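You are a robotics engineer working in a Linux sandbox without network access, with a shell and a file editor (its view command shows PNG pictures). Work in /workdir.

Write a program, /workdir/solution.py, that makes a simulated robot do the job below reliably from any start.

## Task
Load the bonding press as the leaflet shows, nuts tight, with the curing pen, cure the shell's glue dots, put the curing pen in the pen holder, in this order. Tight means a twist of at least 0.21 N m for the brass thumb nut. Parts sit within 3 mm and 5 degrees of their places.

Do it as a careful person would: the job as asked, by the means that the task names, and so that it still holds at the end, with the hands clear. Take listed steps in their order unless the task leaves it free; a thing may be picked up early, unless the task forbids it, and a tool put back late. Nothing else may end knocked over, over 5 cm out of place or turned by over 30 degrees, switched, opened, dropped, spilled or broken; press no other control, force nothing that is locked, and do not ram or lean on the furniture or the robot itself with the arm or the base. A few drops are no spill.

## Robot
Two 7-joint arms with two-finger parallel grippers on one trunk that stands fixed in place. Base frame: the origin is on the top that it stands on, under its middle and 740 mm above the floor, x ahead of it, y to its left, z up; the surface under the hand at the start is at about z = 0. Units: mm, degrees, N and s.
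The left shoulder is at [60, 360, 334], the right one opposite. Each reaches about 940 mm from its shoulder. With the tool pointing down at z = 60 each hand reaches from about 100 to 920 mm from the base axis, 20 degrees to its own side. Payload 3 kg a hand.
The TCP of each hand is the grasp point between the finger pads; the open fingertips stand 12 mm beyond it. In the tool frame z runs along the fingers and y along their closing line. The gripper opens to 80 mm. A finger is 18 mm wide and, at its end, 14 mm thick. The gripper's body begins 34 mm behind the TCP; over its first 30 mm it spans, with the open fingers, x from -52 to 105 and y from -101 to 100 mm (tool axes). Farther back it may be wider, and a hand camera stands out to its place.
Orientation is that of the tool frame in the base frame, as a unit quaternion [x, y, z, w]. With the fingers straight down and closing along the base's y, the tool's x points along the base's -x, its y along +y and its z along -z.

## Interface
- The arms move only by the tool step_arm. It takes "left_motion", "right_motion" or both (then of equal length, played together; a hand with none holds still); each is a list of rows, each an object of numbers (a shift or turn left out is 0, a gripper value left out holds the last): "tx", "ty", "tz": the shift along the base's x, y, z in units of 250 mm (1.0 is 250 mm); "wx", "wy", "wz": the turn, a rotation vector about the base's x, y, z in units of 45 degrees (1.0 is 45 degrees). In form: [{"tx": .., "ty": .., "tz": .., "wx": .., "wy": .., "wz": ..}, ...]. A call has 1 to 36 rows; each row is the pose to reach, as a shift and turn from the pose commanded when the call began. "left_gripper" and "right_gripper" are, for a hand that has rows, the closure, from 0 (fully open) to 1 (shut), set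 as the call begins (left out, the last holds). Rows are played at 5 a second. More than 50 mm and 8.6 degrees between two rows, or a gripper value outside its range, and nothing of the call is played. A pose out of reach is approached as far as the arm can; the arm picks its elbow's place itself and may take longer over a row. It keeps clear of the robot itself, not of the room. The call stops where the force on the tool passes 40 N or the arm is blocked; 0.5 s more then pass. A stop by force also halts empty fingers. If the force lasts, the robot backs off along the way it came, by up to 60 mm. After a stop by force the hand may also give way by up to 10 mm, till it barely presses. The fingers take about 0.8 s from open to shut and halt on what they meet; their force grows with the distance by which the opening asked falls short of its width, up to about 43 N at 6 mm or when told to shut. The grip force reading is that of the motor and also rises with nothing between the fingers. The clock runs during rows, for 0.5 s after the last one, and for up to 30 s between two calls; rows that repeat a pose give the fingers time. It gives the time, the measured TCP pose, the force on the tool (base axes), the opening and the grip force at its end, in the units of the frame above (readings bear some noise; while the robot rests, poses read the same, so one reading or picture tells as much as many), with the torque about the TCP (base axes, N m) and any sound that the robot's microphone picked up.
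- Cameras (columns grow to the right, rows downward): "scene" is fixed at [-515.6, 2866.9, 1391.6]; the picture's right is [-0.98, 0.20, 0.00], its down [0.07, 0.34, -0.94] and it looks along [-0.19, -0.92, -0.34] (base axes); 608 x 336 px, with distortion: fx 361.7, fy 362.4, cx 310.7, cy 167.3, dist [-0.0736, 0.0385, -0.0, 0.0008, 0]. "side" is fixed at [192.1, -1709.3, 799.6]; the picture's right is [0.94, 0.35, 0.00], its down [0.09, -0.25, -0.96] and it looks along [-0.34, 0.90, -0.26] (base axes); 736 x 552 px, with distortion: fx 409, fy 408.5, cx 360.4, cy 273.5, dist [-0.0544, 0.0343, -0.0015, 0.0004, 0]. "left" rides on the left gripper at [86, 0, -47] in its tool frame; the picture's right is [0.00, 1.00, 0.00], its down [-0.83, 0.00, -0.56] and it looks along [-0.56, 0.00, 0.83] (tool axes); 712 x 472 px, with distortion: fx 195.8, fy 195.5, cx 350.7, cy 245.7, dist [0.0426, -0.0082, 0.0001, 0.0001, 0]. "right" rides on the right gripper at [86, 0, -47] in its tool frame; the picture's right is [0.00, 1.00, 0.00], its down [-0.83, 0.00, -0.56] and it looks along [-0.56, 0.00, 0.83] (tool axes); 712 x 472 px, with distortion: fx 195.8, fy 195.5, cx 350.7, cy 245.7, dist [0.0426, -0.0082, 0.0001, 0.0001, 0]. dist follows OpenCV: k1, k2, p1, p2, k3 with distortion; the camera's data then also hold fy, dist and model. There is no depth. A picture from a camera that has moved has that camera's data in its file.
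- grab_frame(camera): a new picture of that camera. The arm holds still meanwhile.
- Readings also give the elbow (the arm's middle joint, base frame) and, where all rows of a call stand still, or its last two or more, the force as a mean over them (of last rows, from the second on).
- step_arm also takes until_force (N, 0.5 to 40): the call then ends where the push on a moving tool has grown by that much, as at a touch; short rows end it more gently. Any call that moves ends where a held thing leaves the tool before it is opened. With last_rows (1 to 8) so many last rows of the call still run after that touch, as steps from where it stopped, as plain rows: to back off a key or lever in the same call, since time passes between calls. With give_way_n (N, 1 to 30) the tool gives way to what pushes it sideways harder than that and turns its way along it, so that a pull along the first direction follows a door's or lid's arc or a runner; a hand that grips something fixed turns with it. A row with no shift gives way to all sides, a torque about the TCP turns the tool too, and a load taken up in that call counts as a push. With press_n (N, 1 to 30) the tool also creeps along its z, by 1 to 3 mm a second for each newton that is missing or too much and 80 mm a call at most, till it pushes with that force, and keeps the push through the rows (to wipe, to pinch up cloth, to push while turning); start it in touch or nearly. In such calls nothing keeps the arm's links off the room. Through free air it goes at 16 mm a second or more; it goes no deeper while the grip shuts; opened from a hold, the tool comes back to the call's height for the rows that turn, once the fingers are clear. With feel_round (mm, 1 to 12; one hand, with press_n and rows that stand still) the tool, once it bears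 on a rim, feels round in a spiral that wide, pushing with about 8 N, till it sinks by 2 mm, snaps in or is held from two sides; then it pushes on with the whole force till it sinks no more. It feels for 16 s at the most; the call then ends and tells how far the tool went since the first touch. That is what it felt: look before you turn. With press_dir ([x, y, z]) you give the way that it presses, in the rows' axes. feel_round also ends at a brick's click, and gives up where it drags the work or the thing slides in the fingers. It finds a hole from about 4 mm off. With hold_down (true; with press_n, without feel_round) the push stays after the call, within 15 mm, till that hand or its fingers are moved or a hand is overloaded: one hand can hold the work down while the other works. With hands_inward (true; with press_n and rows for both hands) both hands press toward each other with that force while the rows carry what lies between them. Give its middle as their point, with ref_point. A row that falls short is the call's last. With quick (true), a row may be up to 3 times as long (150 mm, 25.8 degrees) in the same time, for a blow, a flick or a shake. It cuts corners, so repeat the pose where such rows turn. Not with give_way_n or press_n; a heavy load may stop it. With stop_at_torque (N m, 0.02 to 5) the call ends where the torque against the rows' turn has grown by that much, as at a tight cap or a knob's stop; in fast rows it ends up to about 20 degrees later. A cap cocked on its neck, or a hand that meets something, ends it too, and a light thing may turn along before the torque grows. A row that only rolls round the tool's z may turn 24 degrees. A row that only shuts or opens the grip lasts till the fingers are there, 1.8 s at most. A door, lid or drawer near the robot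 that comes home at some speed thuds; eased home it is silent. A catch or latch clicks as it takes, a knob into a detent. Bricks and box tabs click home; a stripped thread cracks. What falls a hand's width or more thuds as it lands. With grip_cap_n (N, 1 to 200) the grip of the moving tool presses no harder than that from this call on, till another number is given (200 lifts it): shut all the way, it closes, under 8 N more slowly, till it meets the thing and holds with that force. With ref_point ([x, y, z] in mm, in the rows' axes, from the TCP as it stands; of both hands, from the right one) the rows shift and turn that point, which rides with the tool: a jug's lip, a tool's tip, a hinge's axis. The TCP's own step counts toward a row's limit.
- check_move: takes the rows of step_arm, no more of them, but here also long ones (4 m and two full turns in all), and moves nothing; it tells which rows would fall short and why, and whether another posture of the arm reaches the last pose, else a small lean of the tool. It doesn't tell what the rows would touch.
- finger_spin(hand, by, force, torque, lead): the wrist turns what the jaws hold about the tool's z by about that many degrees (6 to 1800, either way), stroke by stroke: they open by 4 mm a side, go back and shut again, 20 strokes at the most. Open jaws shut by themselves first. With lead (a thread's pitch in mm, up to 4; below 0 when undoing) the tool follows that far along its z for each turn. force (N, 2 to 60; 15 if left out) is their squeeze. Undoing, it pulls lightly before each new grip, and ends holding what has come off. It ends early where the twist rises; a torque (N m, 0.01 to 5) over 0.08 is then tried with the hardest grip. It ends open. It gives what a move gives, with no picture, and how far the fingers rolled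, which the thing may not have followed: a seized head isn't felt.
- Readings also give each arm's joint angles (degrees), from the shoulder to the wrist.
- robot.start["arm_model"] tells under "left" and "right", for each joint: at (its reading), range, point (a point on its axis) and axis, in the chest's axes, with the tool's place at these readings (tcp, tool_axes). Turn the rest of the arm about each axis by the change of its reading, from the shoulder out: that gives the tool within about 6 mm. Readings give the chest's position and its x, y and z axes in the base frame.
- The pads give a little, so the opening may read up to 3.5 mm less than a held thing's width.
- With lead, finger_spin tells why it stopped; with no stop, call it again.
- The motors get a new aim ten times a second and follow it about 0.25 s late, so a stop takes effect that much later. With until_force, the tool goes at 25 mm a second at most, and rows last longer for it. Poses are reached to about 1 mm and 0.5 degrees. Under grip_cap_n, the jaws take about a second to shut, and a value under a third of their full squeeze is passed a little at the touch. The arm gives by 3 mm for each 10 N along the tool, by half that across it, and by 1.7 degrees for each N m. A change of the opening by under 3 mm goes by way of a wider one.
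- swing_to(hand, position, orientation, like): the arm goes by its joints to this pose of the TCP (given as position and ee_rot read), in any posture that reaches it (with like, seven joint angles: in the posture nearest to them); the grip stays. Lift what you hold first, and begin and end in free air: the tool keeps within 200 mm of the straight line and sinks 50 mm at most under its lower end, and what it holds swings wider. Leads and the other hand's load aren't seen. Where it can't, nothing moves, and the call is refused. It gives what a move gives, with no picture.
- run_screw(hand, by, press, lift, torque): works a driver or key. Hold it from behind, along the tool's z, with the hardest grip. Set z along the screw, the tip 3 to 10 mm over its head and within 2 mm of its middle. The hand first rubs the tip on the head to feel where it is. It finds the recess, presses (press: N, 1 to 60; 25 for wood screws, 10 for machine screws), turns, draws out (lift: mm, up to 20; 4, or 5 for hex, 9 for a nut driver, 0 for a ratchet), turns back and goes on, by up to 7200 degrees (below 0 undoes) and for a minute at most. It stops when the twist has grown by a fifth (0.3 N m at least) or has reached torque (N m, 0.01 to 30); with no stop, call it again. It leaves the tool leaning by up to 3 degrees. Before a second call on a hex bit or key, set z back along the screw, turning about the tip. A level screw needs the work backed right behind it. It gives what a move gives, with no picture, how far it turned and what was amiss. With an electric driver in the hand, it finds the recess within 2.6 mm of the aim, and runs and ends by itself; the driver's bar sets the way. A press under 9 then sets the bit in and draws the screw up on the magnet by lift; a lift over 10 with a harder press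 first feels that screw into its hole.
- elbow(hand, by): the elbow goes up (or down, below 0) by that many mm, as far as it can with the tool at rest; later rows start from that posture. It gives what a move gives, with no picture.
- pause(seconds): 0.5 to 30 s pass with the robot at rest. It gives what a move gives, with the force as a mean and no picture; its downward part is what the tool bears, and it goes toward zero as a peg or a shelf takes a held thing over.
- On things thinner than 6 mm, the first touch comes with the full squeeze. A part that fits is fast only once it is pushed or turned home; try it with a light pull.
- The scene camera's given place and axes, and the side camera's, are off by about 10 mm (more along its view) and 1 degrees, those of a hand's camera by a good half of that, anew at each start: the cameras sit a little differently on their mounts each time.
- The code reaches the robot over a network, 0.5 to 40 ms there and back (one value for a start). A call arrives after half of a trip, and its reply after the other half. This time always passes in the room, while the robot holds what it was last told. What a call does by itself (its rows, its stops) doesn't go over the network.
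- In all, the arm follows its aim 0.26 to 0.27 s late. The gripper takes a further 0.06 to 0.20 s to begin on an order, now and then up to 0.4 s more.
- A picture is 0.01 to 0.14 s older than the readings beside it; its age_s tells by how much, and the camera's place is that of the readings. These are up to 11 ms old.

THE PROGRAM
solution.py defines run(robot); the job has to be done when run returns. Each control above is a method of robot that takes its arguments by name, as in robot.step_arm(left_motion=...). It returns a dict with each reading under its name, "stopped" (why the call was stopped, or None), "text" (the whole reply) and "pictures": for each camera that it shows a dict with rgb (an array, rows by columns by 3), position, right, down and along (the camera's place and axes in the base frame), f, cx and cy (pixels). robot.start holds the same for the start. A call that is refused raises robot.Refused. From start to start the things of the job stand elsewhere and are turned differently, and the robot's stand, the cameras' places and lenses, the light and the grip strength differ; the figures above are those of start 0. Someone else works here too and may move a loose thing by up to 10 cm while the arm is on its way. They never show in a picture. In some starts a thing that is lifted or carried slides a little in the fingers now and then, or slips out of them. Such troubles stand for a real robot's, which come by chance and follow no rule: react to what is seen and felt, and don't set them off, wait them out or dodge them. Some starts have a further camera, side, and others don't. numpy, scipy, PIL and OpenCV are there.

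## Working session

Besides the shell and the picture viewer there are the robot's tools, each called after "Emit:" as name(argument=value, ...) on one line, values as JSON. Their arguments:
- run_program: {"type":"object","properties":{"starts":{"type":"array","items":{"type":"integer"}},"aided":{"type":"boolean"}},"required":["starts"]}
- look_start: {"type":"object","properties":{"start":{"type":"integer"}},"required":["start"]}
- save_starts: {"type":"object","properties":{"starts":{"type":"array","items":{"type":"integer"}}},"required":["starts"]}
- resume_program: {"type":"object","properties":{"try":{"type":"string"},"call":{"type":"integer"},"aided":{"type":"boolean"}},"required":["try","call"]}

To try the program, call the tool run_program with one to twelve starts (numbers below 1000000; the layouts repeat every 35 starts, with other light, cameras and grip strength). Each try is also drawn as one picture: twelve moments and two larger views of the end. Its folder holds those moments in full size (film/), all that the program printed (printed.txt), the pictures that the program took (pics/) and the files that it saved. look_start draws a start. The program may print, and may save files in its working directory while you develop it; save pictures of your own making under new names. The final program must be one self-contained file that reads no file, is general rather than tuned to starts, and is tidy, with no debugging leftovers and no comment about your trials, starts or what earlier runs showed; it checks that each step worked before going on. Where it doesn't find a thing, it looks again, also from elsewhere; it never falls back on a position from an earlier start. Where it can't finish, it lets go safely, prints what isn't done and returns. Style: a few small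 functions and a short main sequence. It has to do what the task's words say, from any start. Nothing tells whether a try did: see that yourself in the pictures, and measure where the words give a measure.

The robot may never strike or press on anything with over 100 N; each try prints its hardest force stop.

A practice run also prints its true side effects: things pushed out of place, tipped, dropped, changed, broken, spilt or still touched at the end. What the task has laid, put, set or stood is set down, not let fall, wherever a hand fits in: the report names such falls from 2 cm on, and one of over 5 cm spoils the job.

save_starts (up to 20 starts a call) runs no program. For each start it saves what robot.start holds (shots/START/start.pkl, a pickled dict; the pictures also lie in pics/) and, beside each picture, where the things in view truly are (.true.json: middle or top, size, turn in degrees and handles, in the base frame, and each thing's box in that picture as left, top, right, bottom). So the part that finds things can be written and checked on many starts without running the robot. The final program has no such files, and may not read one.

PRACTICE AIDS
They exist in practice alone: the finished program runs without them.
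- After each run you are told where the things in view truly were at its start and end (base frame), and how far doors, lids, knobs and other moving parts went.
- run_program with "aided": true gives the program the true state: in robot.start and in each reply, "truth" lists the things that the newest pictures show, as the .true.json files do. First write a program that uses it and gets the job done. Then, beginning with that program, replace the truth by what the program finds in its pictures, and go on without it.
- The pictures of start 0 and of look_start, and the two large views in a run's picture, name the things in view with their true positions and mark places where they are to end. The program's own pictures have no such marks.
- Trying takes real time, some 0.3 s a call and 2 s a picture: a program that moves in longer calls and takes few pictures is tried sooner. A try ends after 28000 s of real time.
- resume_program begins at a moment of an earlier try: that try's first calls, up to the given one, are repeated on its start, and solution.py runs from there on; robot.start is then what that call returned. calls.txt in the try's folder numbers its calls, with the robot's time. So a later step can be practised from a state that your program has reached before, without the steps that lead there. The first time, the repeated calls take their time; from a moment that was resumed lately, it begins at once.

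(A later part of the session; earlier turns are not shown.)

```bash
cd /workdir && cat src/p2*.py
```

```text
# ---------------------------------------------------------------- seeing

# A colour's range of hue and its usual strength, against the bench taken as white.
COLOURS = {'amber': (0, 35, .4), 'brass': (30, 60, .4), 'green': (62, 115, .4), 'pine': (125, 155, .25),
           'teal': (115, 225, .1), 'slate': (195, 255, .06), 'blue': (200, 240, .25), 'purple': (238, 290, .25)}


@lru_cache(maxsize=30)
def channel(view, name):
    """How strongly each pixel shows a colour, about 1 for the real thing; the other names give brightness."""
    rgb = view.rgb / np.float32(view.hand.white)
    if name not in COLOURS:
        grey = rgb @ np.float32([1, 1, 1]) / 3
        if name == 'shine':  # the same in the shade as in the light
            return 5 * np.log(np.maximum(grey, .4))
        return (grey - 1) * {'light': 2, 'dark': -2}[name]
    low, high, usual = COLOURS[name]
    rgb = cv2.GaussianBlur(rgb, (0, 0), .6)
    hue, saturation, value = cv2.split(cv2.cvtColor(rgb, cv2.COLOR_RGB2HSV))
    strength = np.maximum(rgb @ np.float32([-.69, 1, -.31]), 0) if name == 'teal' else saturation * value
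    strength *= np.clip(((high - low) / 2 - abs(wrap(hue - (low + high) / 2))) / 8 + .5, 0, 1) / usual
    if name == 'brass':  # its glare burns out red and green alike
        strength[(np.minimum(view.rgb[..., 0], view.rgb[..., 1]) > 235) & (saturation > .12)] = 1.5
    return strength


def bench_colour(views):
    points = Chart((330, 0, 0), (250, 600), 15).points(0)
    return np.median(np.concatenate([view.sample(view.rgb, points)[view.sees(points)] for view in views]), 0)


# A model's edge: the channel is higher inside than outside, or just differs if it isn't `signed`. It shows
# where `facing` holds the cosine between its normal and the way to the camera.
Edge = namedtuple('Edge', 'points normals channel facing signed', defaults=[True])
ALL, FAR, NEAR, SIDE = (-2, 2), (-2, 0), (0, 2), (-.14, .14)


def circles(places, radius, z, colour, facing=ALL, sign=1):
    """Level circles. With sign -1 the channel is higher outside, with 0 on either side."""
    normals = np.array([heading(a) for a in np.arange(0, 360, 7.5 if facing == SIDE else 15 if radius > 6.5 else 22.5)])
    points = np.concatenate([at_height(place, z) + radius * normals for place in places])
    return Edge(points, (sign or 1) * np.tile(normals, (len(places), 1)), colour, facing, sign != 0)


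def line(through, z, colour, facing=ALL, spacing=5.):
    """An edge through some points, with the inside on its right."""
    points, normals = [], []
    for a, b in zip(through, through[1:]):
        count = int(gap(a, b) / spacing) + 1
        points += list(np.linspace(at_height(a, z), at_height(b, z), 2 * count + 1)[1::2])
        normals += [heading(bearing(np.subtract(b, a)) + 90)] * count
    return Edge(np.array(points), np.array(normals), colour, facing)


def corners(x, y):
    return [(a * x, b * y) for a, b in ((1, 1), (1, -1), (-1, -1), (-1, 1))]


def rectangle(length, width, z, colour, facing=ALL, middle=(0, 0)):
    return line(np.add((corners(length / 2, width / 2) * 2)[:5], middle), z, colour, facing)


def flanks(profile, z, colour):
    """The two sides of something that is as wide to the left of its x axis as to the right."""
    return [line(through, z, colour, ALL, 2.) for through in (profile, [(x, -y) for x, y in profile[::-1]])]


def band(x, radius, colour, signed=True):
    """An edge over the back of a cylinder that lies along x, with the inside toward -x."""
    points = [(x, radius * np.sin(a), radius * (1 + np.cos(a))) for a in np.linspace(-1.4, 1.4, 25)]
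    return Edge(np.array(points), np.tile(heading(0), (25, 1)), colour, ALL, signed)


MIDDLE = [(0, 0)]
SHIFT, SLIDE, RISE, FREE = np.eye(6)[:2], np.eye(6)[[0, 1, 5]], np.eye(6)[2:3], np.eye(6)


def showing(view, edges, p, rot):
    """The parts of the edges that a view can show."""
    shown = []
    for edge in edges:
        points = p + rot.apply(edge.points)
        toward = rot.inv().apply(view.eye - points)[:, :2]
        cosine = (toward * edge.normals[:, :2]).sum(1) / (np.linalg.norm(toward, axis=1) + 1e-6)
        keep = (cosine >= edge.facing[0]) & (cosine < edge.facing[1]) & view.sees(points)
        if keep.sum() > 1:
            shown.append(edge._replace(points=edge.points[keep], normals=edge.normals[keep]))
    return shown


def contrast(view, edges, places, turns, reach):
    """For each trial pose, the mean step of the picture across the edges."""
    steps = []
    for edge in edges:
        probes = np.concatenate([edge.points - reach * edge.normals, edge.points + reach * edge.normals])
        values = view.sample(channel(view, edge.channel), places[:, None] + probes @ turns.transpose(0, 2, 1))
        inside, outside = np.split(values, 2, axis=1)
        steps.append(np.tanh(inside - outside if edge.signed else abs(inside - outside)))
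    return np.concatenate(steps, 1).mean(1)


def fit(edges, p, rot, views, moves=SLIDE, step=2.):
    """Moves a model, only in the ways listed (shift and turn, six numbers each), till its edges lie best
    on those of the pictures. Gives the place, the turn and the contrast."""
    shown = [(view, part) for view in views if (part := showing(view, edges, p, rot))]
    if not shown:
        return p, rot, 0.
    lever = max(np.linalg.norm(edge.points[:, :2], axis=1).max() for edge in edges)
    trials = np.array(list(product([0, 1, -1, 2, -2][:5 if len(moves) < 4 else 3], repeat=len(moves)))) @ moves
    for _ in range(30):
        places = p + step * trials[:, :3]
        turns = Rot.from_rotvec(step / max(lever, 25) * trials[:, 3:]) * rot
        scores = np.mean([contrast(view, part, places, turns.as_matrix(), max(step, np.linalg.norm(p - view.eye) / 220))
                          for view, part in shown], 0)
        best = scores.argmax()
        p, rot = places[best], turns[best]
        if best == 0 or len(moves) < 4 and abs(trials[best]).max() < 1.5:
            step /= 2
        if step < .1:
            break
    return p, rot, scores[best]


def best_fit(edges, places, rots, views, moves, step=2.):
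    return max((fit(edges, p, rot, views, moves, step) for p, rot in product(places, rots)), key=lambda result: result[2])


class Chart:
    """A level patch of the room, drawn from the views that look at each of its points most squarely."""

    def __init__(self, centre, half, cell):
        self.cell, self.level = cell, centre[2]
        self.x, self.y = (centre[k] + cell * np.arange(-(half[k] // cell), half[k] // cell + 1) for k in (0, 1))

    def points(self, z):
        x, y = np.meshgrid(self.x, self.y, indexing='ij')
        return np.stack([x, y, np.full_like(x, self.level + z, float)], -1)

    def lookup(self, view, z):
        """The column, row and remoteness of each point in a view, filled in from every eighth point."""
        x, y = np.meshgrid(*(axis[0] + 8 * self.cell * np.arange(len(axis) // 8 + 2) for axis in (self.x, self.y)), indexing='ij')
        points = np.stack([x, y, np.full_like(x, self.level + z, float)], -1)
        coarse = np.float32(np.dstack([view.pixels(points), view.remoteness(points)]))
        return cv2.split(cv2.warpAffine(coarse, np.eye(2, 3) * 8, (len(self.y), len(self.x))))

    def draw(self, views, z, name, count=3, least=1, treat=lambda layer: layer):
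        """The median of a channel over the best views at each point; 0 where too few see it."""
        costs = np.full((count, len(self.x), len(self.y)), np.inf, np.float32)
        layers = np.zeros_like(costs)
        for view in views:
            u, v, cost = self.lookup(view, z)
            layer = treat(cv2.remap(channel(view, name), u, v, cv2.INTER_LINEAR, borderMode=cv2.BORDER_REPLICATE))
            cost[cv2.remap(np.uint8(view.open), u, v, cv2.INTER_NEAREST) == 0] = np.inf
            for k in range(count):  # sorts it in among the best so far
                better = cost < costs[k]
                costs[k], cost = np.minimum(cost, costs[k]), np.maximum(cost, costs[k])
                layers[k], layer = np.where(better, layer, layers[k]), np.where(better, layers[k], layer)
        seen = np.isfinite(costs)
        return np.median(np.where(seen, layers, layers[0]), 0) * seen[least - 1]

    def spots(self, views, z, sign, radius):
        """How much lighter (or darker) each point is than the circle round it, in the direction where that is least."""
        def treat(layer):
            layer = cv2.GaussianBlur(sign * layer, (0, 0), radius / 4.5 / self.cell)
            shifts = [np.round(heading(a)[:2] * radius / self.cell).astype(int) for a in range(0, 180, 30)]
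            return layer - np.max([np.roll(layer, s, (0, 1)) + np.roll(layer, -s, (0, 1)) for s in shifts], 0) / 2
        return self.draw(views, z, 'shine', 5, 2, treat)

    def kernel(self, edge, yaw, reach):
        radius = int((np.linalg.norm(edge.points[:, :2], axis=1).max() + reach) / self.cell) + 2
        kernel = np.zeros((2 * radius + 1,) * 2, np.float32)
        for shift in np.array([-1, -.5, .5, 1]) * reach:
            cells = np.round(turn(yaw).apply(edge.points + shift * edge.normals)[:, :2] / self.cell).astype(int) + radius
            np.add.at(kernel, tuple(cells.T), -np.sign(shift) / 2 / len(cells))
        return cv2.GaussianBlur(kernel, (0, 0), .6)

    def match(self, views, edges, yaws, reach=4.):
        """At each point, how well the worst of the edges matches at the best of the yaws, and that yaw."""
        images = [self.draw(views, float(edge.points[0, 2]), edge.channel) for edge in edges]
        images = [np.minimum(image, 1) if edge.channel in COLOURS else image for image, edge in zip(images, edges)]
        best, best_yaws = np.full_like(images[0], -9), np.zeros_like(images[0])
        for yaw in yaws:
            scores = np.min([cv2.filter2D(image, -1, self.kernel(edge, yaw, reach)) for image, edge in zip(images, edges)], 0)
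            best_yaws[scores > best] = yaw
            best = np.maximum(best, scores)
        return best, best_yaws

    def peaks(self, scores, yaws, count=1, apart=20):
        """The highest scores, each with its place and yaw."""
        scores, points, found = scores.copy(), self.points(0), []
        for _ in range(count):
            cell = np.unravel_index(scores.argmax(), scores.shape)
            found.append((float(scores[cell]), points[cell], float(yaws[cell])))
            scores[np.linalg.norm(points - points[cell], axis=-1) < apart] = -9
        return found


# ---------------------------------------------------------------- the press and the cameras' mounts

DECK = 64.  # the height of the press's deck
HOLES = corners(36, 36.5)  # in the press's frame, whose x runs from stud to stud
STUDS = [(78, 0), (-78, 0)]
RING = [circles(MIDDLE, 6.25, DECK, 'light'), circles(MIDDLE, 4.25, DECK, 'light', sign=-1)]


def ring_pixels(view, p, yaw):
    """The pixels at which a view shows the bright rings round the four pin holes, by the hole's number."""
    found = {}
    for k, hole in enumerate(HOLES):
        chart = Chart(p + turn(yaw).apply(at_height(hole, 0)), (27, 27), 1)
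        (_, place, _), = chart.peaks(*chart.match([view], RING, [0], 1.5))
        place, _, score = fit(RING, place, turn(0), [view], SHIFT, 1.)
        if score > .3 and view.sees(place + UP * DECK):
            found[k] = view.pixels(place + UP * DECK)
    return found if len(found) > 2 else {}


def over(views, p):
    return [view for view in views if view.sees(p + UP * DECK) and gap(view.eye, p) < 300]


def find_press(views):
    """The rough middle and yaw of the press's deck: the dark rectangle that has the rings."""
    chart = Chart((330, 0, 0), (330, 660), 4)
    sides = [line(ends, DECK, 'dark') for ends in zip(corners(94, 53), np.roll(corners(94, 53), -1, 0))]
    for _, p, yaw in chart.peaks(*chart.match(views, sides, np.arange(0, 180, 6), 16), 8, 40):
        if sum(bool(ring_pixels(view, p, yaw)) for view in over(views, p)) > 1:
            return p, yaw
    raise Trouble('the press is not in sight')


def calibrate(views, p, yaw):
    """Fits the cameras' mounts and the press's place to the rings, as seen in the views."""
    hands = list({view.hand: 0 for view in views})
    holes = np.array([at_height(hole, DECK) for hole in HOLES])

    def misses(x):
        for k, hand in enumerate(hands):
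            hand.mount = x[3 + 6 * k:9 + 6 * k].copy()
        places = at_height(x, 0) + turn(x[2]).apply(holes)
        return np.concatenate([(view.pixels(places[list(rings)]) - list(rings.values())).ravel() for view, rings in seen]
                              + [hand.mount * np.repeat([.02, .2], 3) for hand in hands])

    x = np.concatenate([p[:2], [yaw]] + [hand.mount for hand in hands])
    for _ in range(2):
        seen = [(view, rings) for view in views if (rings := ring_pixels(view, at_height(x, 0), x[2]))]
        if any(sum(view.hand is hand for view, _ in seen) < 3 for hand in hands):
            raise Trouble("the press's pin holes are not in sight")
        for scale in (4, 1, .3):
            x = least_squares(misses, x, loss='cauchy', f_scale=scale).x
    misses(x)  # leaves the mounts at the fitted values
    return at_height(x, 0), x[2]
```

```bash
cd /workdir && cat src/p3*.py
```

```text
# ---------------------------------------------------------------- the things on the bench

@dataclass(eq=False)
class Kind:
    """A sort of thing, in its own frame: origin under its middle, x along its length."""
    name: str
    marks: list  # the edges by which it is found
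    edges: list  # the edges by which it is measured
    solids: list  # (x, y, length, width, height) blocks; width 0 makes a cylinder
    period: float = 180  # the turn after which it looks the same; 0 where it is round
    sure: float = .3  # the least contrast of the real thing
    entry: float = 5  # how far above its seat it is still free
    drop: float = 30  # from how far above its seat it is lowered
    play: float = 2  # stopping higher than this, it has not gone in
    then: 'Kind' = None  # what a fallen thing becomes when it is rolled over, its +x end upward
    roll: float = 90  # how far it is rolled; it settles the rest of the quarter turn by itself
    favour: float = 0  # added to its contrast where it is weighed against other ways that the thing may lie

    @property
    def moves(self):
        return SLIDE if self.period else SHIFT

    @property
    def upright(self):
        return self.then.upright if self.then else self

    @property
    def is_ready(self):
        """Whether one grip can take it to its seat."""
        return not self.then or self.then is self.upright and self.roll == 90


@dataclass(eq=False)
class Thing:
    kind: Kind
    p: np.ndarray
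    rot: Rot
    score: float = 0.
    mark: float = 0.
    placed: bool = False
    checked: bool = False

    @property
    def yaw(self):
        return bearing(self.rot.apply([1, 0, 0]))

    @property
    def tilt(self):
        return np.degrees(np.arccos(np.clip(self.rot.apply(UP)[2], -1, 1)))

    def point(self, local):
        return self.p + self.rot.apply(local)

    def within(self, frame):
        return Thing(self.kind, frame.rot.inv().apply(self.p - frame.p), frame.rot.inv() * self.rot)

    def out_of(self, frame):
        return Thing(self.kind, frame.p + frame.rot.apply(self.p), frame.rot * self.rot)

    def taken_as(self, kind):
        """A fallen thing described from the foot that it has once it is rolled over into another kind."""
        if kind is self.kind:
            return self
        rot, points = self.rot * Rot.from_euler('y', self.kind.roll, degrees=True), self.point(block_corners(*self.kind.solids[0]))
        middle, up = points.mean(0), rot.apply(UP)
        return Thing(kind, middle - up * max((middle - points) @ up), rot)


def block_corners(x, y, length, width, height):
    outline = corners(length / 2, width / 2) if width else [length / 2 * heading(a)[:2] for a in range(0, 360, 30)]
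    return np.array([(x + u, y + v, z) for u, v in outline for z in (0, height)])


def slanted(edge, x, up):
    """An edge printed on a sheet that leans back by 27 degrees."""
    lean = Rot.from_euler('x', 63, degrees=True)
    return edge._replace(points=lean.apply(edge.points + [x, up, 0]), normals=lean.apply(edge.normals))


def wedge(width, height):
    return [(0, 40 + z / 2, width, 90, z + 12) for z in np.arange(0, height, 12)]


DOTS = corners(45, 19)
PLATE_TOP = 17.7
SHELL_FLOOR, SHELL_RIM, GLASS_TOP = DECK + 3, DECK + 13, DECK + 17
RIM_CLEAR = SHELL_RIM + 13  # the lowest TCP height at which the fingertips clear the shell
STUD_START = 106.  # the foot of a nut that rests on a stud's tip
NUT_SEAT = GLASS_TOP + PLATE_TOP
PITCH = 1.25
TWIST = .3  # N m
LEAST_TWIST = .235  # N m; will do where the fingers slip before the full twist
SPIN_GRIP = 25  # N
MARK = .22

PIN = Kind('locating pin', [], [circles(MIDDLE, r, 30, 'shine') for r in (4.4, 5.1)], [(0, 0, 14, 0, 31)], 0, .25, 15, 40, 4)
SHELL = Kind('shell', [circles(DOTS, 4.5, 12, 'amber')], [circles(DOTS, 4.5, 13, 'amber')], [(0, 0, 104, 58, 13)], 180, .47, 24, 45, 4)
DISPLAY = Kind('display', [rectangle(56, 20, 12, 'green')], [rectangle(56.2, 19.2, 9, colour) for colour in ('green', 'light')],
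               [(0, 0, 64, 26, 9)], 180, .3, 15, 35, 9)
GLASS = Kind('glass', [rectangle(104, 58, 12, 'teal')], [rectangle(104, 58, 4, 'teal', FAR), rectangle(104, 58, 0, 'teal', NEAR)],
             [(0, 0, 104, 58, 4)], 180, .25, 11, 35)
EYELET = [circles(MIDDLE, 9.5, 0, 'brass'), circles(MIDDLE, 7, 0, 'brass', sign=-1)]  # the ring over a glue dot
PLATE = Kind('pressure plate', [circles(DOTS, 10, 18, 'brass'), rectangle(188, 60, 12, 'dark')],
             [circles(DOTS, 9.5, PLATE_TOP, 'brass'), circles(DOTS, 7, PLATE_TOP, 'brass', sign=-1)],
             [(0, 0, 188, 60, 18), (0, 0, 32, 0, 45)], 180, .22, 33, 50)
NUT = Kind('thumb nut', [circles(MIDDLE, 14, 12, 'brass')],
           [circles(MIDDLE, 14, 14, 'brass', FAR), circles(MIDDLE, 4.2, 14, 'brass', NEAR, -1)], [(0, 0, 28, 0, 14)], 0, .4, 8, 35, 3)
PEN = Kind('curing pen', [circles(MIDDLE, 10, 110, 'purple')],
           [circles(MIDDLE, 8.5, 119.5, 'purple', FAR)] + [circles(MIDDLE, 9, z, 'purple', SIDE) for z in (60, 70, 105, 115)],
           [(0, 0, 18, 0, 122)], 0, .3, 55, 70, 5)
LYING_PIN = Kind('fallen pin', flanks([(-6, 5.5), (13, 5.5)], 7, 'shine'),
                 flanks([(-15.5, 0), (-15.5, 3.6), (-5.5, 3.6), (-5.5, 6.3), (9, 6.3), (15.3, 4.3), (15.3, 0)], 7, 'shine')
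                 + [band(-5.5, 7, 'shine', signed=False)], [(0, 0, 31, 14, 14)], 360, .33, then=PIN, favour=.12)
LYING_PEN = Kind('fallen pen', [rectangle(92, 18, 9, 'purple', middle=(15, 0)), rectangle(6, 18, 15, 'light', middle=(-29, 0))],
                 flanks([(-31, 0), (-31, 9), (57, 9), (61, 5), (61, 0)], 9, 'purple') + [band(-27.5, 9, 'light')],
                 [(0, 0, 122, 18, 18)], 360, .4, then=PEN)
UPTURNED_PIN = Kind('upturned pin', [], [circles(MIDDLE, 2.6, 31, 'shine'), circles(MIDDLE, 7, 21, 'shine')],
                    PIN.solids, 0, .25, then=LYING_PIN, roll=70, favour=.12)
NUT_ON_RIM = Kind('nut on its rim', [rectangle(13, 28, 14, 'brass')],
                  flanks([(-7, 0), (-7, 8), (-2.5, 8), (-2.5, 14), (7.5, 14), (7.5, 0)], 14, 'brass'),
                  [(0, 0, 14, 28, 28)], 360, .3, then=NUT, roll=70)
UPTURNED_NUT = Kind('upturned nut', NUT.marks, [circles(MIDDLE, 14, 9, 'brass', FAR), NUT.edges[1]],
                    NUT.solids, 0, .4, then=NUT_ON_RIM, roll=78, favour=-.05)
DISPLAY_ON_END = Kind('display on its end', [], [], [(0, 0, 9, 26, 64)], 360, then=DISPLAY, roll=82)
UPTURNED_DISPLAY = Kind('upturned display', [rectangle(64, 26, 9, 'pine')], [rectangle(64, 26, 8, 'pine')],
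                        DISPLAY.solids, 180, .3, then=DISPLAY_ON_END)
SHELL_ON_END = Kind('shell on its end', [], [], [(0, 0, 13, 58, 104)], 360, then=SHELL, roll=85)
UPTURNED_SHELL = Kind('upturned shell', [rectangle(104, 58, 12, 'slate')], [rectangle(104, 58, 12, 'slate')],
                      SHELL.solids, 180, .3, then=SHELL_ON_END)
FALLEN = {PIN: [LYING_PIN, UPTURNED_PIN], PEN: [LYING_PEN], NUT: [NUT_ON_RIM, UPTURNED_NUT],
          DISPLAY: [UPTURNED_DISPLAY], SHELL: [UPTURNED_SHELL]}
# The edges that show best in the fingers and on the press, where they are not the usual ones.
IN_HAND = {PIN: [circles(MIDDLE, 4.8, 30.6, 'shine', sign=0)], PEN: [circles(MIDDLE, 7, 122, 'dark', FAR)]}
IN_PLACE = {PIN: [circles(MIDDLE, 4.7, 30.2, 'shine', NEAR)]}
LEAFLET = Kind('leaflet', [rectangle(116, 40, 40, 'dark', middle=(100, 22)), rectangle(80, 40, 44, 'dark', middle=(-100, 24))],
               [line([(205, 0), (-205, 0)], 0, 'light', spacing=7), slanted(rectangle(114, 64, 0, 'dark'), 101, 46)],
               wedge(440, 265), 360, .25)
CARD = Kind('card', [rectangle(140, 12, 0, 'dark')], [rectangle(140, 12, 3, 'dark')], wedge(210, 125), 360)
PRESS = Kind('press', [], [], [(0, 0, 200, 120, 8), (0, 0, 188, 106, DECK), (56, 0, 9, 22, 85), (-56, 0, 9, 22, 85)]
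             + [(x, y, 10, 0, 111) for x, y in STUDS] + [(x, y, 13, 0, DECK + 2) for x, y in HOLES])
HOLDER = Kind('pen holder', [], [], [(0, 0, 80, 80, 10), (0, 0, 38, 0, 55)])
ARM_BASE = Kind('arm base', [], [], [(0, 0, 140, 0, 430), (0, 0, 168, 0, 2), (-60, 0, 186, 196, 25), (-70, 0, 170, 140, 140)])
TRUNK = Kind('trunk', [], [], [(0, 0, 104, 0, 330), (0, 0, 124, 0, 2), (-96, 0, 110, 0, 900)])
WALL = Kind('wall', [], [], [(470, 0, 100, 1900, 45), (560, 0, 140, 1900, 900)])  # from the press
SEATS = {PIN: [(*hole, DECK - 10) for hole in HOLES], SHELL: [(0, 0, DECK)], DISPLAY: [(0, 0, SHELL_FLOOR)],
         GLASS: [(0, 0, SHELL_RIM)], PLATE: [(0, 0, GLASS_TOP)], NUT: [(*stud, STUD_START) for stud in STUDS]}


def measure(kind, p, yaw, views):
    """Fits a thing that stands level; the glass may also lie on its rest, at any slope."""
    views = sorted((view for view in views if view.sees(p + UP * kind.edges[0].points[0, 2])), key=lambda view: view.remoteness(p))[:4]
    if kind is GLASS:
        p, rot, _ = best_fit(kind.edges, [p + UP * z for z in (0, 7, 14)], [turn(yaw)], views, SLIDE)
        return Thing(kind, *fit(kind.edges, p, rot, views, FREE))
    if kind in (LYING_PIN, NUT_ON_RIM):
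        places = [p + shift * heading(yaw) for shift in (-5, 0, 5)]
        return Thing(kind, *best_fit(kind.edges, places, [turn(yaw), turn(yaw + 180)], views, SLIDE, 1.))
    return Thing(kind, *fit(kind.edges, p, turn(yaw), views, kind.moves, 1 if kind is UPTURNED_PIN else max(2, kind.solids[0][2] / 70)))


def is_on_press(thing):
    return thing.p[2] > DECK / 2


def merit(thing):
    return thing.score + thing.kind.favour


def distinct(things, apart):
    """The things without those that lie on an earlier one."""
    return [thing for k, thing in enumerate(things) if all(gap(thing.p, other.p) > apart for other in things[:k])]


def measure_at(seat, views):
    """Fits a part at its place or close to it; the display may have come to rest aslant."""
    kind, edges = seat.kind, IN_PLACE.get(seat.kind, seat.kind.edges)
    p, rot, score = fit(edges, seat.p, seat.rot, views, kind.moves, 1. if len(views) < 2 else 3.)
    return Thing(kind, *fit(edges, p, rot, views, FREE, .5)) if kind is DISPLAY else Thing(kind, p, rot, score)


def sits_in(thing, seat):
    return (thing.score > (.6 if thing.kind is PIN else thing.kind.sure / 2) and gap(thing.p, seat.p) < 2.5
            and abs(thing.p[2] - seat.p[2]) < 2 and np.degrees((thing.rot * seat.rot.inv()).magnitude()) < 4)


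def is_nearly_in(thing, seat):
    """Whether a push may bring a thing home."""
    return thing.kind is not NUT and thing.score > (.7 if thing.kind is PIN else .8 * thing.kind.sure) and gap(thing.p, seat.p) < 30


def has_come_out(pin, views):
    """Whether a pin's hole shows empty, or its top shows beside its place."""
    ring, _, ring_score = fit(RING, at_height(pin.p, 0), pin.rot, views, SHIFT, 1.)
    top, _, top_score = fit(PIN.edges, pin.p, pin.rot, views, SHIFT, 3.)
    return ring_score > .3 and gap(ring, pin.p) < 1.5 or top_score > .45 and gap(top, pin.p) > 3.5


class Bench:
    """Where everything is, and how much room that leaves."""

    def __init__(self, press, hands):
        self.press, self.pen_home = press, None
        self.fixed = [press, Thing(TRUNK, np.zeros(3), turn(0)), Thing(WALL, press.p, turn(0))]
        self.fixed += [Thing(ARM_BASE, at_height(hand.base, 0), turn(0)) for hand in hands]
        self.things = []
        self.grid = Chart(press.p + [70, 0, 0], (560, 1000), 2)
        self.top = Chart(press.p + [46, 0, 0], (372, 670), 2)
        self.low = np.zeros((len(self.grid.x), len(self.grid.y)), np.float32)

    def placed(self, kind):
        return [thing for thing in self.things if thing.kind is kind and thing.placed]

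    def loose(self, kind):
        return [thing for thing in self.things if thing.kind.upright is kind and (kind is PEN or not thing.placed)]

    def seats(self, kind):
        """The empty places that are meant for a kind."""
        seats = [self.pen_home] if kind is PEN else [Thing(kind, self.press.point(p), self.press.rot) for p in SEATS[kind]]
        return [replace(seat, placed=True) for seat in seats if all(gap(seat.p, thing.p) > 10 for thing in self.placed(kind))]

    def lacks(self, kind):
        return sum(not thing.placed for thing in self.loose(kind)) < len(self.seats(kind))

    def levels(self):
        """Charts of the surfaces on the press that something may have fallen on."""
        return [Chart(at_height(self.press.p, z), (110, 110), 2) for z in (DECK, SHELL_RIM, GLASS_TOP, NUT_SEAT)]

    def cells(self, points):
        return tuple(((points[..., k] - axis[0]) / self.grid.cell + .5).clip(0, len(axis) - 1).astype(int)
                     for k, axis in enumerate((self.grid.x, self.grid.y)))

    def on_top(self, p):
        return self.top.x[0] + 60 < p[0] < self.top.x[-1] - 60 and self.top.y[0] + 60 < p[1] < self.top.y[-1] - 60

    def fill(self, heights, points, z):
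        cv2.fillConvexPoly(heights, cv2.convexHull(np.int32(np.stack(self.cells(points)[::-1], -1))), float(z))

    def heights(self, without=()):
        """The height of what stands on each cell of the grid."""
        blocks = [thing.point(block_corners(*solid)) for thing in self.fixed + self.things if thing not in without
                  for solid in thing.kind.solids]
        heights = np.zeros_like(self.low)
        for block in sorted(blocks, key=lambda block: block[:, 2].max()):
            self.fill(heights, block, block[:, 2].max())
        return np.maximum(heights, self.low)

    def unknown_part(self, view, heights, level):
        """The view without what is known to stand above a level."""
        height, width = view.open.shape
        rays = view.rays(np.stack(np.meshgrid(np.arange(1.5, width, 4), np.arange(1.5, height, 4)), -1))
        rays /= -np.minimum(rays[..., 2:], -.05)
        levels = [*np.arange(level + 1.5, 130, 6), *np.arange(130, view.eye[2] - 30, 25)]
        known = np.any([heights[self.cells(view.eye + rays * (view.eye[2] - z))] > z for z in levels], 0)
        return view.without(cv2.dilate(cv2.resize(np.uint8(known), (width, height)), np.ones((5, 5))) > 0)

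    def search(self, kind, views, chart, count=1, share=1., yaws=None):
        """The things of a kind that show on a chart, outside what is known, with that share of the real thing's contrast."""
        heights = self.heights()
        floor = heights[self.cells(chart.points(0))] - chart.level
        free = (floor > -1) & (floor < (17 if kind is GLASS else 1))
        if chart.level:
            free = cv2.erode(np.uint8(free), np.ones((7, 7))) > 0
        if not free.any() or not views:
            return []
        if kind.upright is PIN:  # they have no colour, so that parts of other things could pass for them
            views = [self.unknown_part(view, heights, chart.level) for view in views]
        if not kind.marks:  # a standing pin has a bright top and, except on the dark press, a dark foot
            top, foot = chart.spots(views, 31., 1, 7.5), cv2.dilate(chart.spots(views, 0., -1, 15), np.ones((3, 3)))
            scores = top / 4 if chart.level else np.sqrt(top.clip(0, 1) * foot.clip(0, .8))
            yaws = 0 * scores
        else:
            scores, yaws = chart.match(views, kind.marks, np.arange(0, kind.period or 1, 6) if yaws is None else yaws)
        peaks = chart.peaks(np.where(free, scores, -9), yaws, count + 2)
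        things = [replace(measure(kind, p, yaw, views), mark=score) for score, p, yaw in peaks if score > MARK]
        things = distinct(sorted(things, key=lambda thing: -thing.mark * max(thing.score, 0)), 13)
        return [thing for thing in things if thing.score > share * kind.sure][:count]

    def spot(self, kind, views, charts, count, share):
        """What looks like a thing of a kind, upright or fallen, the likeliest first."""
        found = [thing for shape, chart in product([kind, *FALLEN.get(kind, [])], charts)
                 for thing in self.search(shape, views, chart, count, share)]
        return distinct(sorted(found, key=merit, reverse=True), 20)

    def note_racks(self, views, chart):
        """Marks the blue rack and the glass's rest as obstacles."""
        points = chart.points(0)
        blue = (chart.draw(views, 6., 'blue') > .4) & (points[..., 0] < self.top.x[-1] - 30)
        blue = cv2.morphologyEx(np.uint8(blue), cv2.MORPH_CLOSE, np.ones((11, 11)))
        count, labels = cv2.connectedComponents(cv2.dilate(blue, np.ones((3, 3))))
        for label in range(1, count):
            self.fill(self.low, points[labels == label], 14)

    def take_stock(self, views):
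        """Finds the furniture first, so that what is printed on it isn't taken for a part. Tells whether all is there."""
        back = Chart(self.press.p + [290, 0, 0], (130, 670), 2)
        for kind in LEAFLET, CARD:
            self.fixed += self.search(kind, views, back, yaws=np.arange(-117, -62, 3))
        for pen in self.search(PEN, views, self.top):
            self.pen_home = measure(PEN, pen.p + 6 * UP, 0, views)
            self.things.append(replace(self.pen_home, placed=True))
            self.fixed.append(Thing(HOLDER, at_height(self.pen_home.p, 0), turn(0)))
        self.note_racks(views, self.top)
        for kind in PLATE, SHELL, DISPLAY, NUT, GLASS, PIN:
            self.things += self.search(kind, views, self.top, len(SEATS[kind]))
        return not any(map(self.lacks, SEATS)) and {LEAFLET, CARD, HOLDER} <= {thing.kind for thing in self.fixed}
```

```bash
cd /workdir && cat src/p4*.py
```

```text
# ---------------------------------------------------------------- finding room for the hand

def block_points(low, high, spacing=6.):
    """Points all over the surface of a block."""
    points = np.array(list(product(*(np.linspace(a, b, int((b - a) / spacing) + 2) for a, b in zip(low, high)))))
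    return points[(np.isclose(points, low) | np.isclose(points, high)).any(1)]


@lru_cache
def hand_points(opening):
    """The hand's surface in the tool frame, and how much of a margin each point keeps from what is below it."""
    half = opening / 2
    fingers = [((-9.5, half, -8), (9.5, half + 13.5, 12)), ((-13, half + 6, -24), (13, half + 20, -8)),
               ((-13, half + 12, -35), (13, half + 27, -24))]
    blocks = [block_points(*block, 4.) * [1, side, 1] for block in fingers for side in (1, -1)]
    blocks += [block_points(*block) for block in (((-22, -101, -60), (22, 101, -35)), ((-31, -102, -115), (31, 102, -60)),
                                                  ((-53, -19, -90), (-28, 19, -44)), ((70, -19, -80), (110, 19, -36)),
                                                  ((30, -8, -95), (70, 8, -60)))]
    points = np.concatenate(blocks + [block_points((-50, -50, -300), (50, 92, -110), 14.)])
    return points, np.clip(-points[:, 2] / 35, 0, 1)


@lru_cache
def thing_points(kind):
    return np.concatenate([block_points((x - length / 2, y - (width or length) / 2, 0), (x + length / 2, y + (width or length) / 2, height))
                           for x, y, length, width, height in kind.solids])


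class Room:
    """Tells by how many mm a hand, and what it carries, clears everything; -1 where it doesn't."""
    MARGINS = 0, 2, 4, 8, 12

    def __init__(self, bench, without=()):
        self.cells, heights = bench.cells, bench.heights(without)
        self.maps = [cv2.dilate(heights, cv2.getStructuringElement(cv2.MORPH_ELLIPSE, (m + 1, m + 1))) for m in self.MARGINS]

    def __call__(self, pose, opening, held=None):
        points, weights = hand_points(round(opening))
        if held:
            load = held.point(thing_points(held.kind))
            points, weights = np.concatenate([points, load]), np.concatenate([weights, np.ones(len(load))])
        points = pose.p + points @ pose.rot.as_matrix().T
        cells, z = self.cells(points), points[:, 2]
        for margin, heights in zip(self.MARGINS[::-1], self.maps[::-1]):
            close = z - weights * margin <= heights[cells]
            if not close.any():
                return margin
            cells, z, weights = (cells[0][close], cells[1][close]), z[close], weights[close]
        return -1

    def along(self, start, end, opening, held=None):
        count = int(gap(start.p, end.p) / 12) + 2
        least = self.MARGINS[-1]
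        for p in np.linspace(start.p, end.p, count):
            if (least := min(least, self(end._replace(p=p), opening, held))) < 0:
                break
        return least

    def shows(self, p, pose):
        """Whether nothing stands between a place and the hand's camera."""
        points = np.linspace(p, pose.p + pose.rot.apply(CAMERA), 60)
        points = points[np.linalg.norm((points - p)[:, :2], axis=1) > 22]
        return all(points[:, 2] > self.maps[0][self.cells(points)])


def hop(hand, start, end, room, opening, held, lowest):
    """The lowest clear way from one pose to another: up, round the arm's base, and down."""
    def lifted(pose, z):
        azimuth, radius, _, roll, lean = hand.polar(pose)
        while radius < 400 and (radius < 200 + z / 5 or hand.slack(hand.unpolar(azimuth, radius, z, roll, lean)) < 0 < hand.slack(pose)):
            radius += 10
        return hand.unpolar(azimuth, radius, z, roll, lean) if z > pose.p[2] else pose

    if hand.is_cramped(start) or hand.is_cramped(end):
        ramp = hand.arc(start, end)
        if all(room.along(a, b, opening, held) >= 2 for a, b in zip([start] + ramp, ramp)):
            return ramp
    for z in np.arange(max(min(start.p[2], end.p[2]), lowest), 460, 15):
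        first, last = lifted(start, z), lifted(end, z)
        path = [first] + hand.arc(first, last)
        if (all(room(pose.shifted(-8 * UP), opening, held) >= 8 for pose in path)
                and all(gap(a.p, b.p) < 1 or room.along(a, b, opening, held) >= 0 for a, b in ((start, first), (last, end)))):
            return path + [end]
    return None


def route(hand, start, end, room, opening, held=None, lowest=100):
    """A clear way from one pose to another. A long way to or from the other arm's base passes a point in front, to stay low there."""
    rest = room, opening, held, lowest
    near, far = sorted((start, end), key=hand.elbow_room)
    if hand.elbow_room(near) < 0 < hand.side * hand.polar(far)[0] + 20 or hand.is_cramped(near) and gap(near.p, far.p) > 120:
        via = hand.unpolar(-35 * hand.side, 370, 200, *hand.polar(near)[3:])
        if all(legs := [hop(hand, start, via, *rest), hop(hand, via, end, *rest)]):
            return legs[0] + legs[1]
    return hop(hand, start, end, *rest)


def hover(hand, room, pose, opening):
    """A pose short of a grip, from which the camera sees the thing."""
    near, more = pose.shifted(30 * UP), 20 if hand.is_cramped(pose) else 70
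    back = near.shifted(-more * pose.rot.apply(UP))
    return back if room.along(back, near, opening) >= min(4, room(pose, opening)) else near.shifted(more * UP)


# ---------------------------------------------------------------- choosing a grip

class Hold(namedtuple('Hold', 'height width wide narrow turns leans ahead', defaults=[0])):
    """A way to hold a thing: the TCP's height over its foot, the width between the pads, the openings to come and
    to leave with, the hand's turns against it (None for any), the leans by merit, and how far ahead the TCP is."""

    def skew(self, thing, yaw):
        """By how much the jaws turn a thing into line with them."""
        return wrap(yaw - thing.yaw, 90) if self.turns else 0

    def pose(self, thing, yaw, lean):
        return Pose(thing.point([0, 0, self.height]) + self.ahead * heading(yaw - self.skew(thing, yaw)), wrap(yaw), lean)

    def load(self, thing, pose):
        """The gripped thing in the tool frame, with its x axis as near to the hand's yaw as its symmetry allows."""
        skew = self.skew(thing, pose.yaw)
        yaw = pose.yaw - wrap(pose.yaw - thing.yaw - skew, thing.kind.period or 1e-9)
        held = Thing(thing.kind, pose.p + turn(skew).apply(thing.p - pose.p), turn(yaw)).within(pose)
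        return replace(held, p=held.p * [1, 0, 1])


ANY_LEAN = 10, 0, 20, -10, 30, -20, 40, 50, 55
HOLDS = {
    PIN: [Hold(24, 14, 30, 24, None, ANY_LEAN), Hold(24, 14, 21, 21, None, ANY_LEAN), Hold(24, 14, 21, 21, None, ANY_LEAN, 6)],
    SHELL: [Hold(16, 58, 76, 65, (0, 180), (10, 0, 20, 30, -10)), Hold(16, 58, 66, 65, (0, 180), (10, 0, 20, 30, 40, -10))],
    DISPLAY: [Hold(16, 26, 44, 34, (0, 180), (0,)), Hold(16, 26, 33, 34, (0, 180), (0,))],
    GLASS: [Hold(12.8, 58, 76, 65, (0, 180), (0,)), Hold(12.8, 58, 66, 65, (0, 180), (0,))],
    PLATE: [Hold(38, 32, 52, 44, None, (0, 10, 20, 30))],
    NUT: [Hold(16, 28, 46, 38, None, (0,)), Hold(16, 28, 36, 38, None, (0,))],
    PEN: [Hold(111, 18, 40, 30, None, (0, 10, 20, 30, 40))],
    LYING_PIN: [Hold(16.2, 14, 30, 24, (0,), (45, 40, 50, 35), 10), Hold(15.5, 14, 30, 24, (180,), (-20, -15, -10), -10)],
    LYING_PEN: [Hold(16.5, 18, 36, 30, (0,), (45, 40, 35, 30), 45), Hold(15.5, 18, 36, 30, (180,), (-20, -15, -10), -45)],
    UPTURNED_PIN: [Hold(20, 14, 30, 24, None, (50, 45), 7)],
    UPTURNED_NUT: [Hold(16.2, 28, 42, 38, None, (52, 50), 5)],
    NUT_ON_RIM: [Hold(19, 28, 42, 38, (0,), (50, 45, 55), 8)],
    UPTURNED_DISPLAY: [Hold(16.2, 26, 42, 36, (0, 180), (50, 46), 23)],
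    DISPLAY_ON_END: [Hold(54, 26, 42, 34, (0,), (60, 56, 65), 10)],
    UPTURNED_SHELL: [Hold(16.2, 58, 76, 68, (0, 180), (45, 40, 50, 35), 38)],
    SHELL_ON_END: [Hold(90, 58, 76, 66, (0,), (62, 58, 70), 9.5)],
}
# Ways that only do for setting a thing down in a better place.
SPARE_HOLDS = {
    PIN: [Hold(29, 14, 21, 21, None, (*range(-30, 66, 10), 65), ahead) for ahead in (0, 6, -5)],
    SHELL: [Hold(16, 58, 66, 65, (0, 180), (-20, 50, *ANY_LEAN[:7]), ahead) for ahead in (0, 25, -25)],
    DISPLAY: [Hold(16, 26, 36, 34, (0, 180), ANY_LEAN[:8], ahead) for ahead in (0, 22, -22)]
    + [Hold(16, 64, 76, 74, (90, -90), ANY_LEAN[:8])]
    + [Hold(16, 26, 56, 34, (20, -20, 38, -38, 160, -160, 142, -142), ANY_LEAN[:8], ahead) for ahead in (0, 18, -18)],
    PLATE: [Hold(38, 32, 44, 44, None, (40, 50, 60, -10))],
    NUT: [Hold(16, 28, 38, 38, None, (10, 20, 30, 40, 45, -10, -20))],
    LYING_PIN: [Hold(13.5, 14, 24, 22, (0, 180), (0,)), Hold(16.2, 14, 22, 22, (0, 180), (10, 20, 30, 40, 50, -10, -20)),
                Hold(13.5, 31, 42, 40, (90, -90), (0,)), Hold(16.2, 31, 42, 40, (90, -90), (15, 30, 45, -15))],
    LYING_PEN: [Hold(16.2, 18, 30, 28, (0, 180), (0, 10, 20, 30, 40, -10, -20), ahead) for ahead in (0, 35, -35)],
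    NUT_ON_RIM: [Hold(21, 28, 40, 38, (0, 180), ANY_LEAN, ahead) for ahead in (0, 6)],
    DISPLAY_ON_END: [Hold(58, 26, 42, 36, (0, 180), ANY_LEAN)],
    SHELL_ON_END: [Hold(98, 58, 76, 68, (0, 180), ANY_LEAN)],
}
SPARE_HOLDS |= {kind: HOLDS[kind.upright] + SPARE_HOLDS[kind.upright]
                for kind in (UPTURNED_PIN, UPTURNED_NUT, UPTURNED_DISPLAY, UPTURNED_SHELL)}
Grip = namedtuple('Grip', 'hand hold thing take put goal')


def by_price(options):
    return sorted(options, key=lambda option: option[0])


def strain(hand, pose, room):
    """A price for working close to things, near the ends of the arm's range, or with the upper arm upright, where it jerks."""
    wrist = hand.wrist(pose)
    upright = abs(np.hypot(np.hypot(*wrist[:2]) - 82.5, wrist[2] - 316) - 393)
    return ({0: 60, 2: 25, 4: 8, 8: 2}.get(room, 0) + abs(hand.polar(pose)[3]) / 25 + max(0, 25 - hand.slack(pose)) / 2.5
            + max(0, 30 - upright) / 3 + max(0, -hand.elbow_room(pose)) / 2)


def has_reach(hand, pose):
    return min(hand.slack(pose.shifted(UP * rise)) for rise in (0, 40, 80)) > 0


def takes(hands, thing, holds, room):
    """The ways to take hold of a thing, each with its price."""
    for hand, (rank, hold) in product(hands, enumerate(holds)):
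        for (order, lean), swing in product(enumerate(hold.leans), hold.turns or range(0, 360, 10)):
            pose = hold.pose(thing, thing.yaw + swing, lean)
            if has_reach(hand, pose) and (margin := room(pose, hold.wide)) >= 0:
                yield strain(hand, pose, margin) + 4 * order + 6 * rank + 5 * hand.parked, hand, hold, pose


def pose_for(held, goal, yaw):
    """The hand's pose, at about that yaw, in which a held thing stands as the goal."""
    held = held.taken_as(goal.kind)
    up = held.rot.apply(UP)
    pose = Pose(goal.p, yaw, np.degrees(np.arctan2(up[0], -up[2])))
    if goal.kind.period:
        pose = pose._replace(yaw=yaw + wrap(goal.yaw - held.out_of(pose).yaw, goal.kind.period))
    return pose.shifted(-pose.rot.apply(held.p))


def puts(hand, held, goal, opening, room):
    """The ways to set a held thing down as the goal, each with its price."""
    for yaw in np.arange(0, 360, goal.kind.period or 30):
        pose = pose_for(held, goal, yaw)
        if has_reach(hand, pose) and (margin := room(pose.shifted(goal.kind.play * UP), opening)) >= 0:
            yield strain(hand, pose, margin), pose


def grips(hands, thing, goals, holds, room):
    """The ways to take a thing and set it down as one of the goals, each with its price, the best first."""
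    known, options = {}, []
    for (price, hand, hold, take), (number, goal) in product(takes(hands, thing, holds, room), enumerate(goals)):
        key = hand, hold, goal, take.lean, thing.kind.period and round(take.yaw - hold.skew(thing, take.yaw))
        if key not in known:
            known[key] = list(puts(hand, hold.load(thing, take), goal, hold.narrow, room))
        options += [(price + more + 8 * number / len(goals), Grip(hand, hold, thing, take, put, goal)) for more, put in known[key]]
    return by_price(options)


def all_holds(kind):
    return HOLDS.get(kind, []) + SPARE_HOLDS.get(kind, [])


def slides(bench, hands, thing):
    """The straight ways on which a thing can be slid to where it can be gripped, each with some of those grips, the best first."""
    room, outline, options = Room(bench, [thing]), thing.point(thing_points(thing.kind)), []
    holds, downhill = HOLDS[thing.kind][:1] + SPARE_HOLDS.get(thing.kind, []), at_height(thing.rot.apply(UP), 0)
    level = thing.p[2] if is_on_press(thing) else 0
    above = np.maximum(room.maps[1] - level, 0)
    for way in map(heading, range(0, 360, 15)):
        start = least = above[bench.cells(outline)].sum()
        for length in range(10, 280, 10):
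            touching, p = above[bench.cells(outline + length * way)].sum(), thing.p + length * way
            if touching > least + start / 10 or not bench.on_top(p) or room.maps[0][bench.cells(p + 15 * way)] < level - 1:
                break
            least = min(least, touching)
            moved = Thing(thing.kind, at_height(p, level), turn(thing.yaw))
            if length % 30 == 0 and touching == 0 and (ways := by_price(takes(hands, moved, holds, room))):
                options.append((length + 5 * ways[0][0] - 250 * way @ downhill, (length + 10) * way, ways[:6]))
                if ways[0][0] < 12:
                    break
    return [option[1:] for option in by_price(options)]


def touches(hands, thing, shift, room):
    """The poses in which the fingertips can bear on a thing all the way, as (hand, opening, pose), the best first."""
    top = thing.kind.solids[0][4]
    local = thing.rot.inv().apply(shift / np.linalg.norm(shift))
    spots = {PLATE: [(x, 0) for x in (35, -35, 75, -75)], SHELL: [(x, 0) for x in (0, 45, -45)],
             DISPLAY: [(x, 0) for x in (0, 24, -24)], GLASS: [(local[0] * 15, local[1] * 10)]}.get(thing.kind, MIDDLE)
    fingers = [(30, 0)] if thing.kind is GLASS else [(0, 0), (40, 27), (40, -27), (80, 47), (80, -47)]  # both fingertips bear, or only one
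    options = []
    for (opening, aside), (rank, spot), lean, swing in product(fingers, enumerate(spots), (0, 10, -10, 20, -20, 30, 45, 55),
                                                               (90, -90) if thing.kind is GLASS else np.arange(0, 360, 7.5)):
        pose = Pose(thing.point([*spot, 3 if thing.kind is SHELL and not rank and not aside else top]), thing.yaw + swing, lean)
        pose = pose.shifted(pose.rot.apply([9 * np.sign(lean), aside, -12]))
        if (margin := room(pose.shifted(2 * UP), opening)) >= 0:
            options += [(strain(hand, pose, margin) + abs(lean) / 3 + 3 * bool(rank) + abs(aside) / 2 + 5 * hand.parked, hand, opening, pose)
                        for hand in hands if has_reach(hand, pose) and has_reach(hand, pose.shifted(shift))]
    return ((hand, opening, pose) for _, hand, opening, pose in by_price(options)
            if room.along(pose.shifted(2 * UP), pose.shifted(2 * UP + shift), opening) >= 0)


def in_the_way(bench, hands, thing):
    """The loose things round a thing, first those that keep the hands from it."""
    def count(*without):
        return len(list(takes(hands, thing, all_holds(thing.kind), Room(bench, [thing, *without]))))

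    others = [other for other in bench.things if other is not thing and not other.placed and gap(other.p, thing.p) < 220]
    others = [other for other in others if gap(other.p, thing.p) < 150 or count(other) > count()]
    return sorted(others, key=lambda other: (-count(other), gap(other.p, thing.p)))


def turned_about(kind, p):
    return [Thing(kind, p, turn(yaw)) for yaw in np.arange(0, kind.period or 1, 30)]


def free_spots(bench, thing, kind):
    """Clear places on the bench where a thing can be set down as a kind."""
    clear = cv2.distanceTransform(np.uint8(bench.heights([thing]) == 0), cv2.DIST_L2, 3) * bench.grid.cell
    chart = Chart((400, bench.press.p[1], 0), (140, 540), 10)
    points = chart.points(0)
    need = max(kind.solids[0][2], thing.kind.solids[0][2]) / 2 + 10
    clear = clear[bench.cells(points)]
    scores = np.where(clear > min(need, 60), np.minimum(clear, need + 55) - abs(points[..., 1]) / 15, -99)
    spots = [spot for score, p, _ in chart.peaks(scores + 90, scores, 16, 70) if score > 0 for spot in turned_about(kind, p)]
    blocked = Room(bench, [thing]).maps[3] > 0
    return [spot for spot in spots if not blocked[bench.cells(spot.point(thing_points(kind)))].any()]
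```

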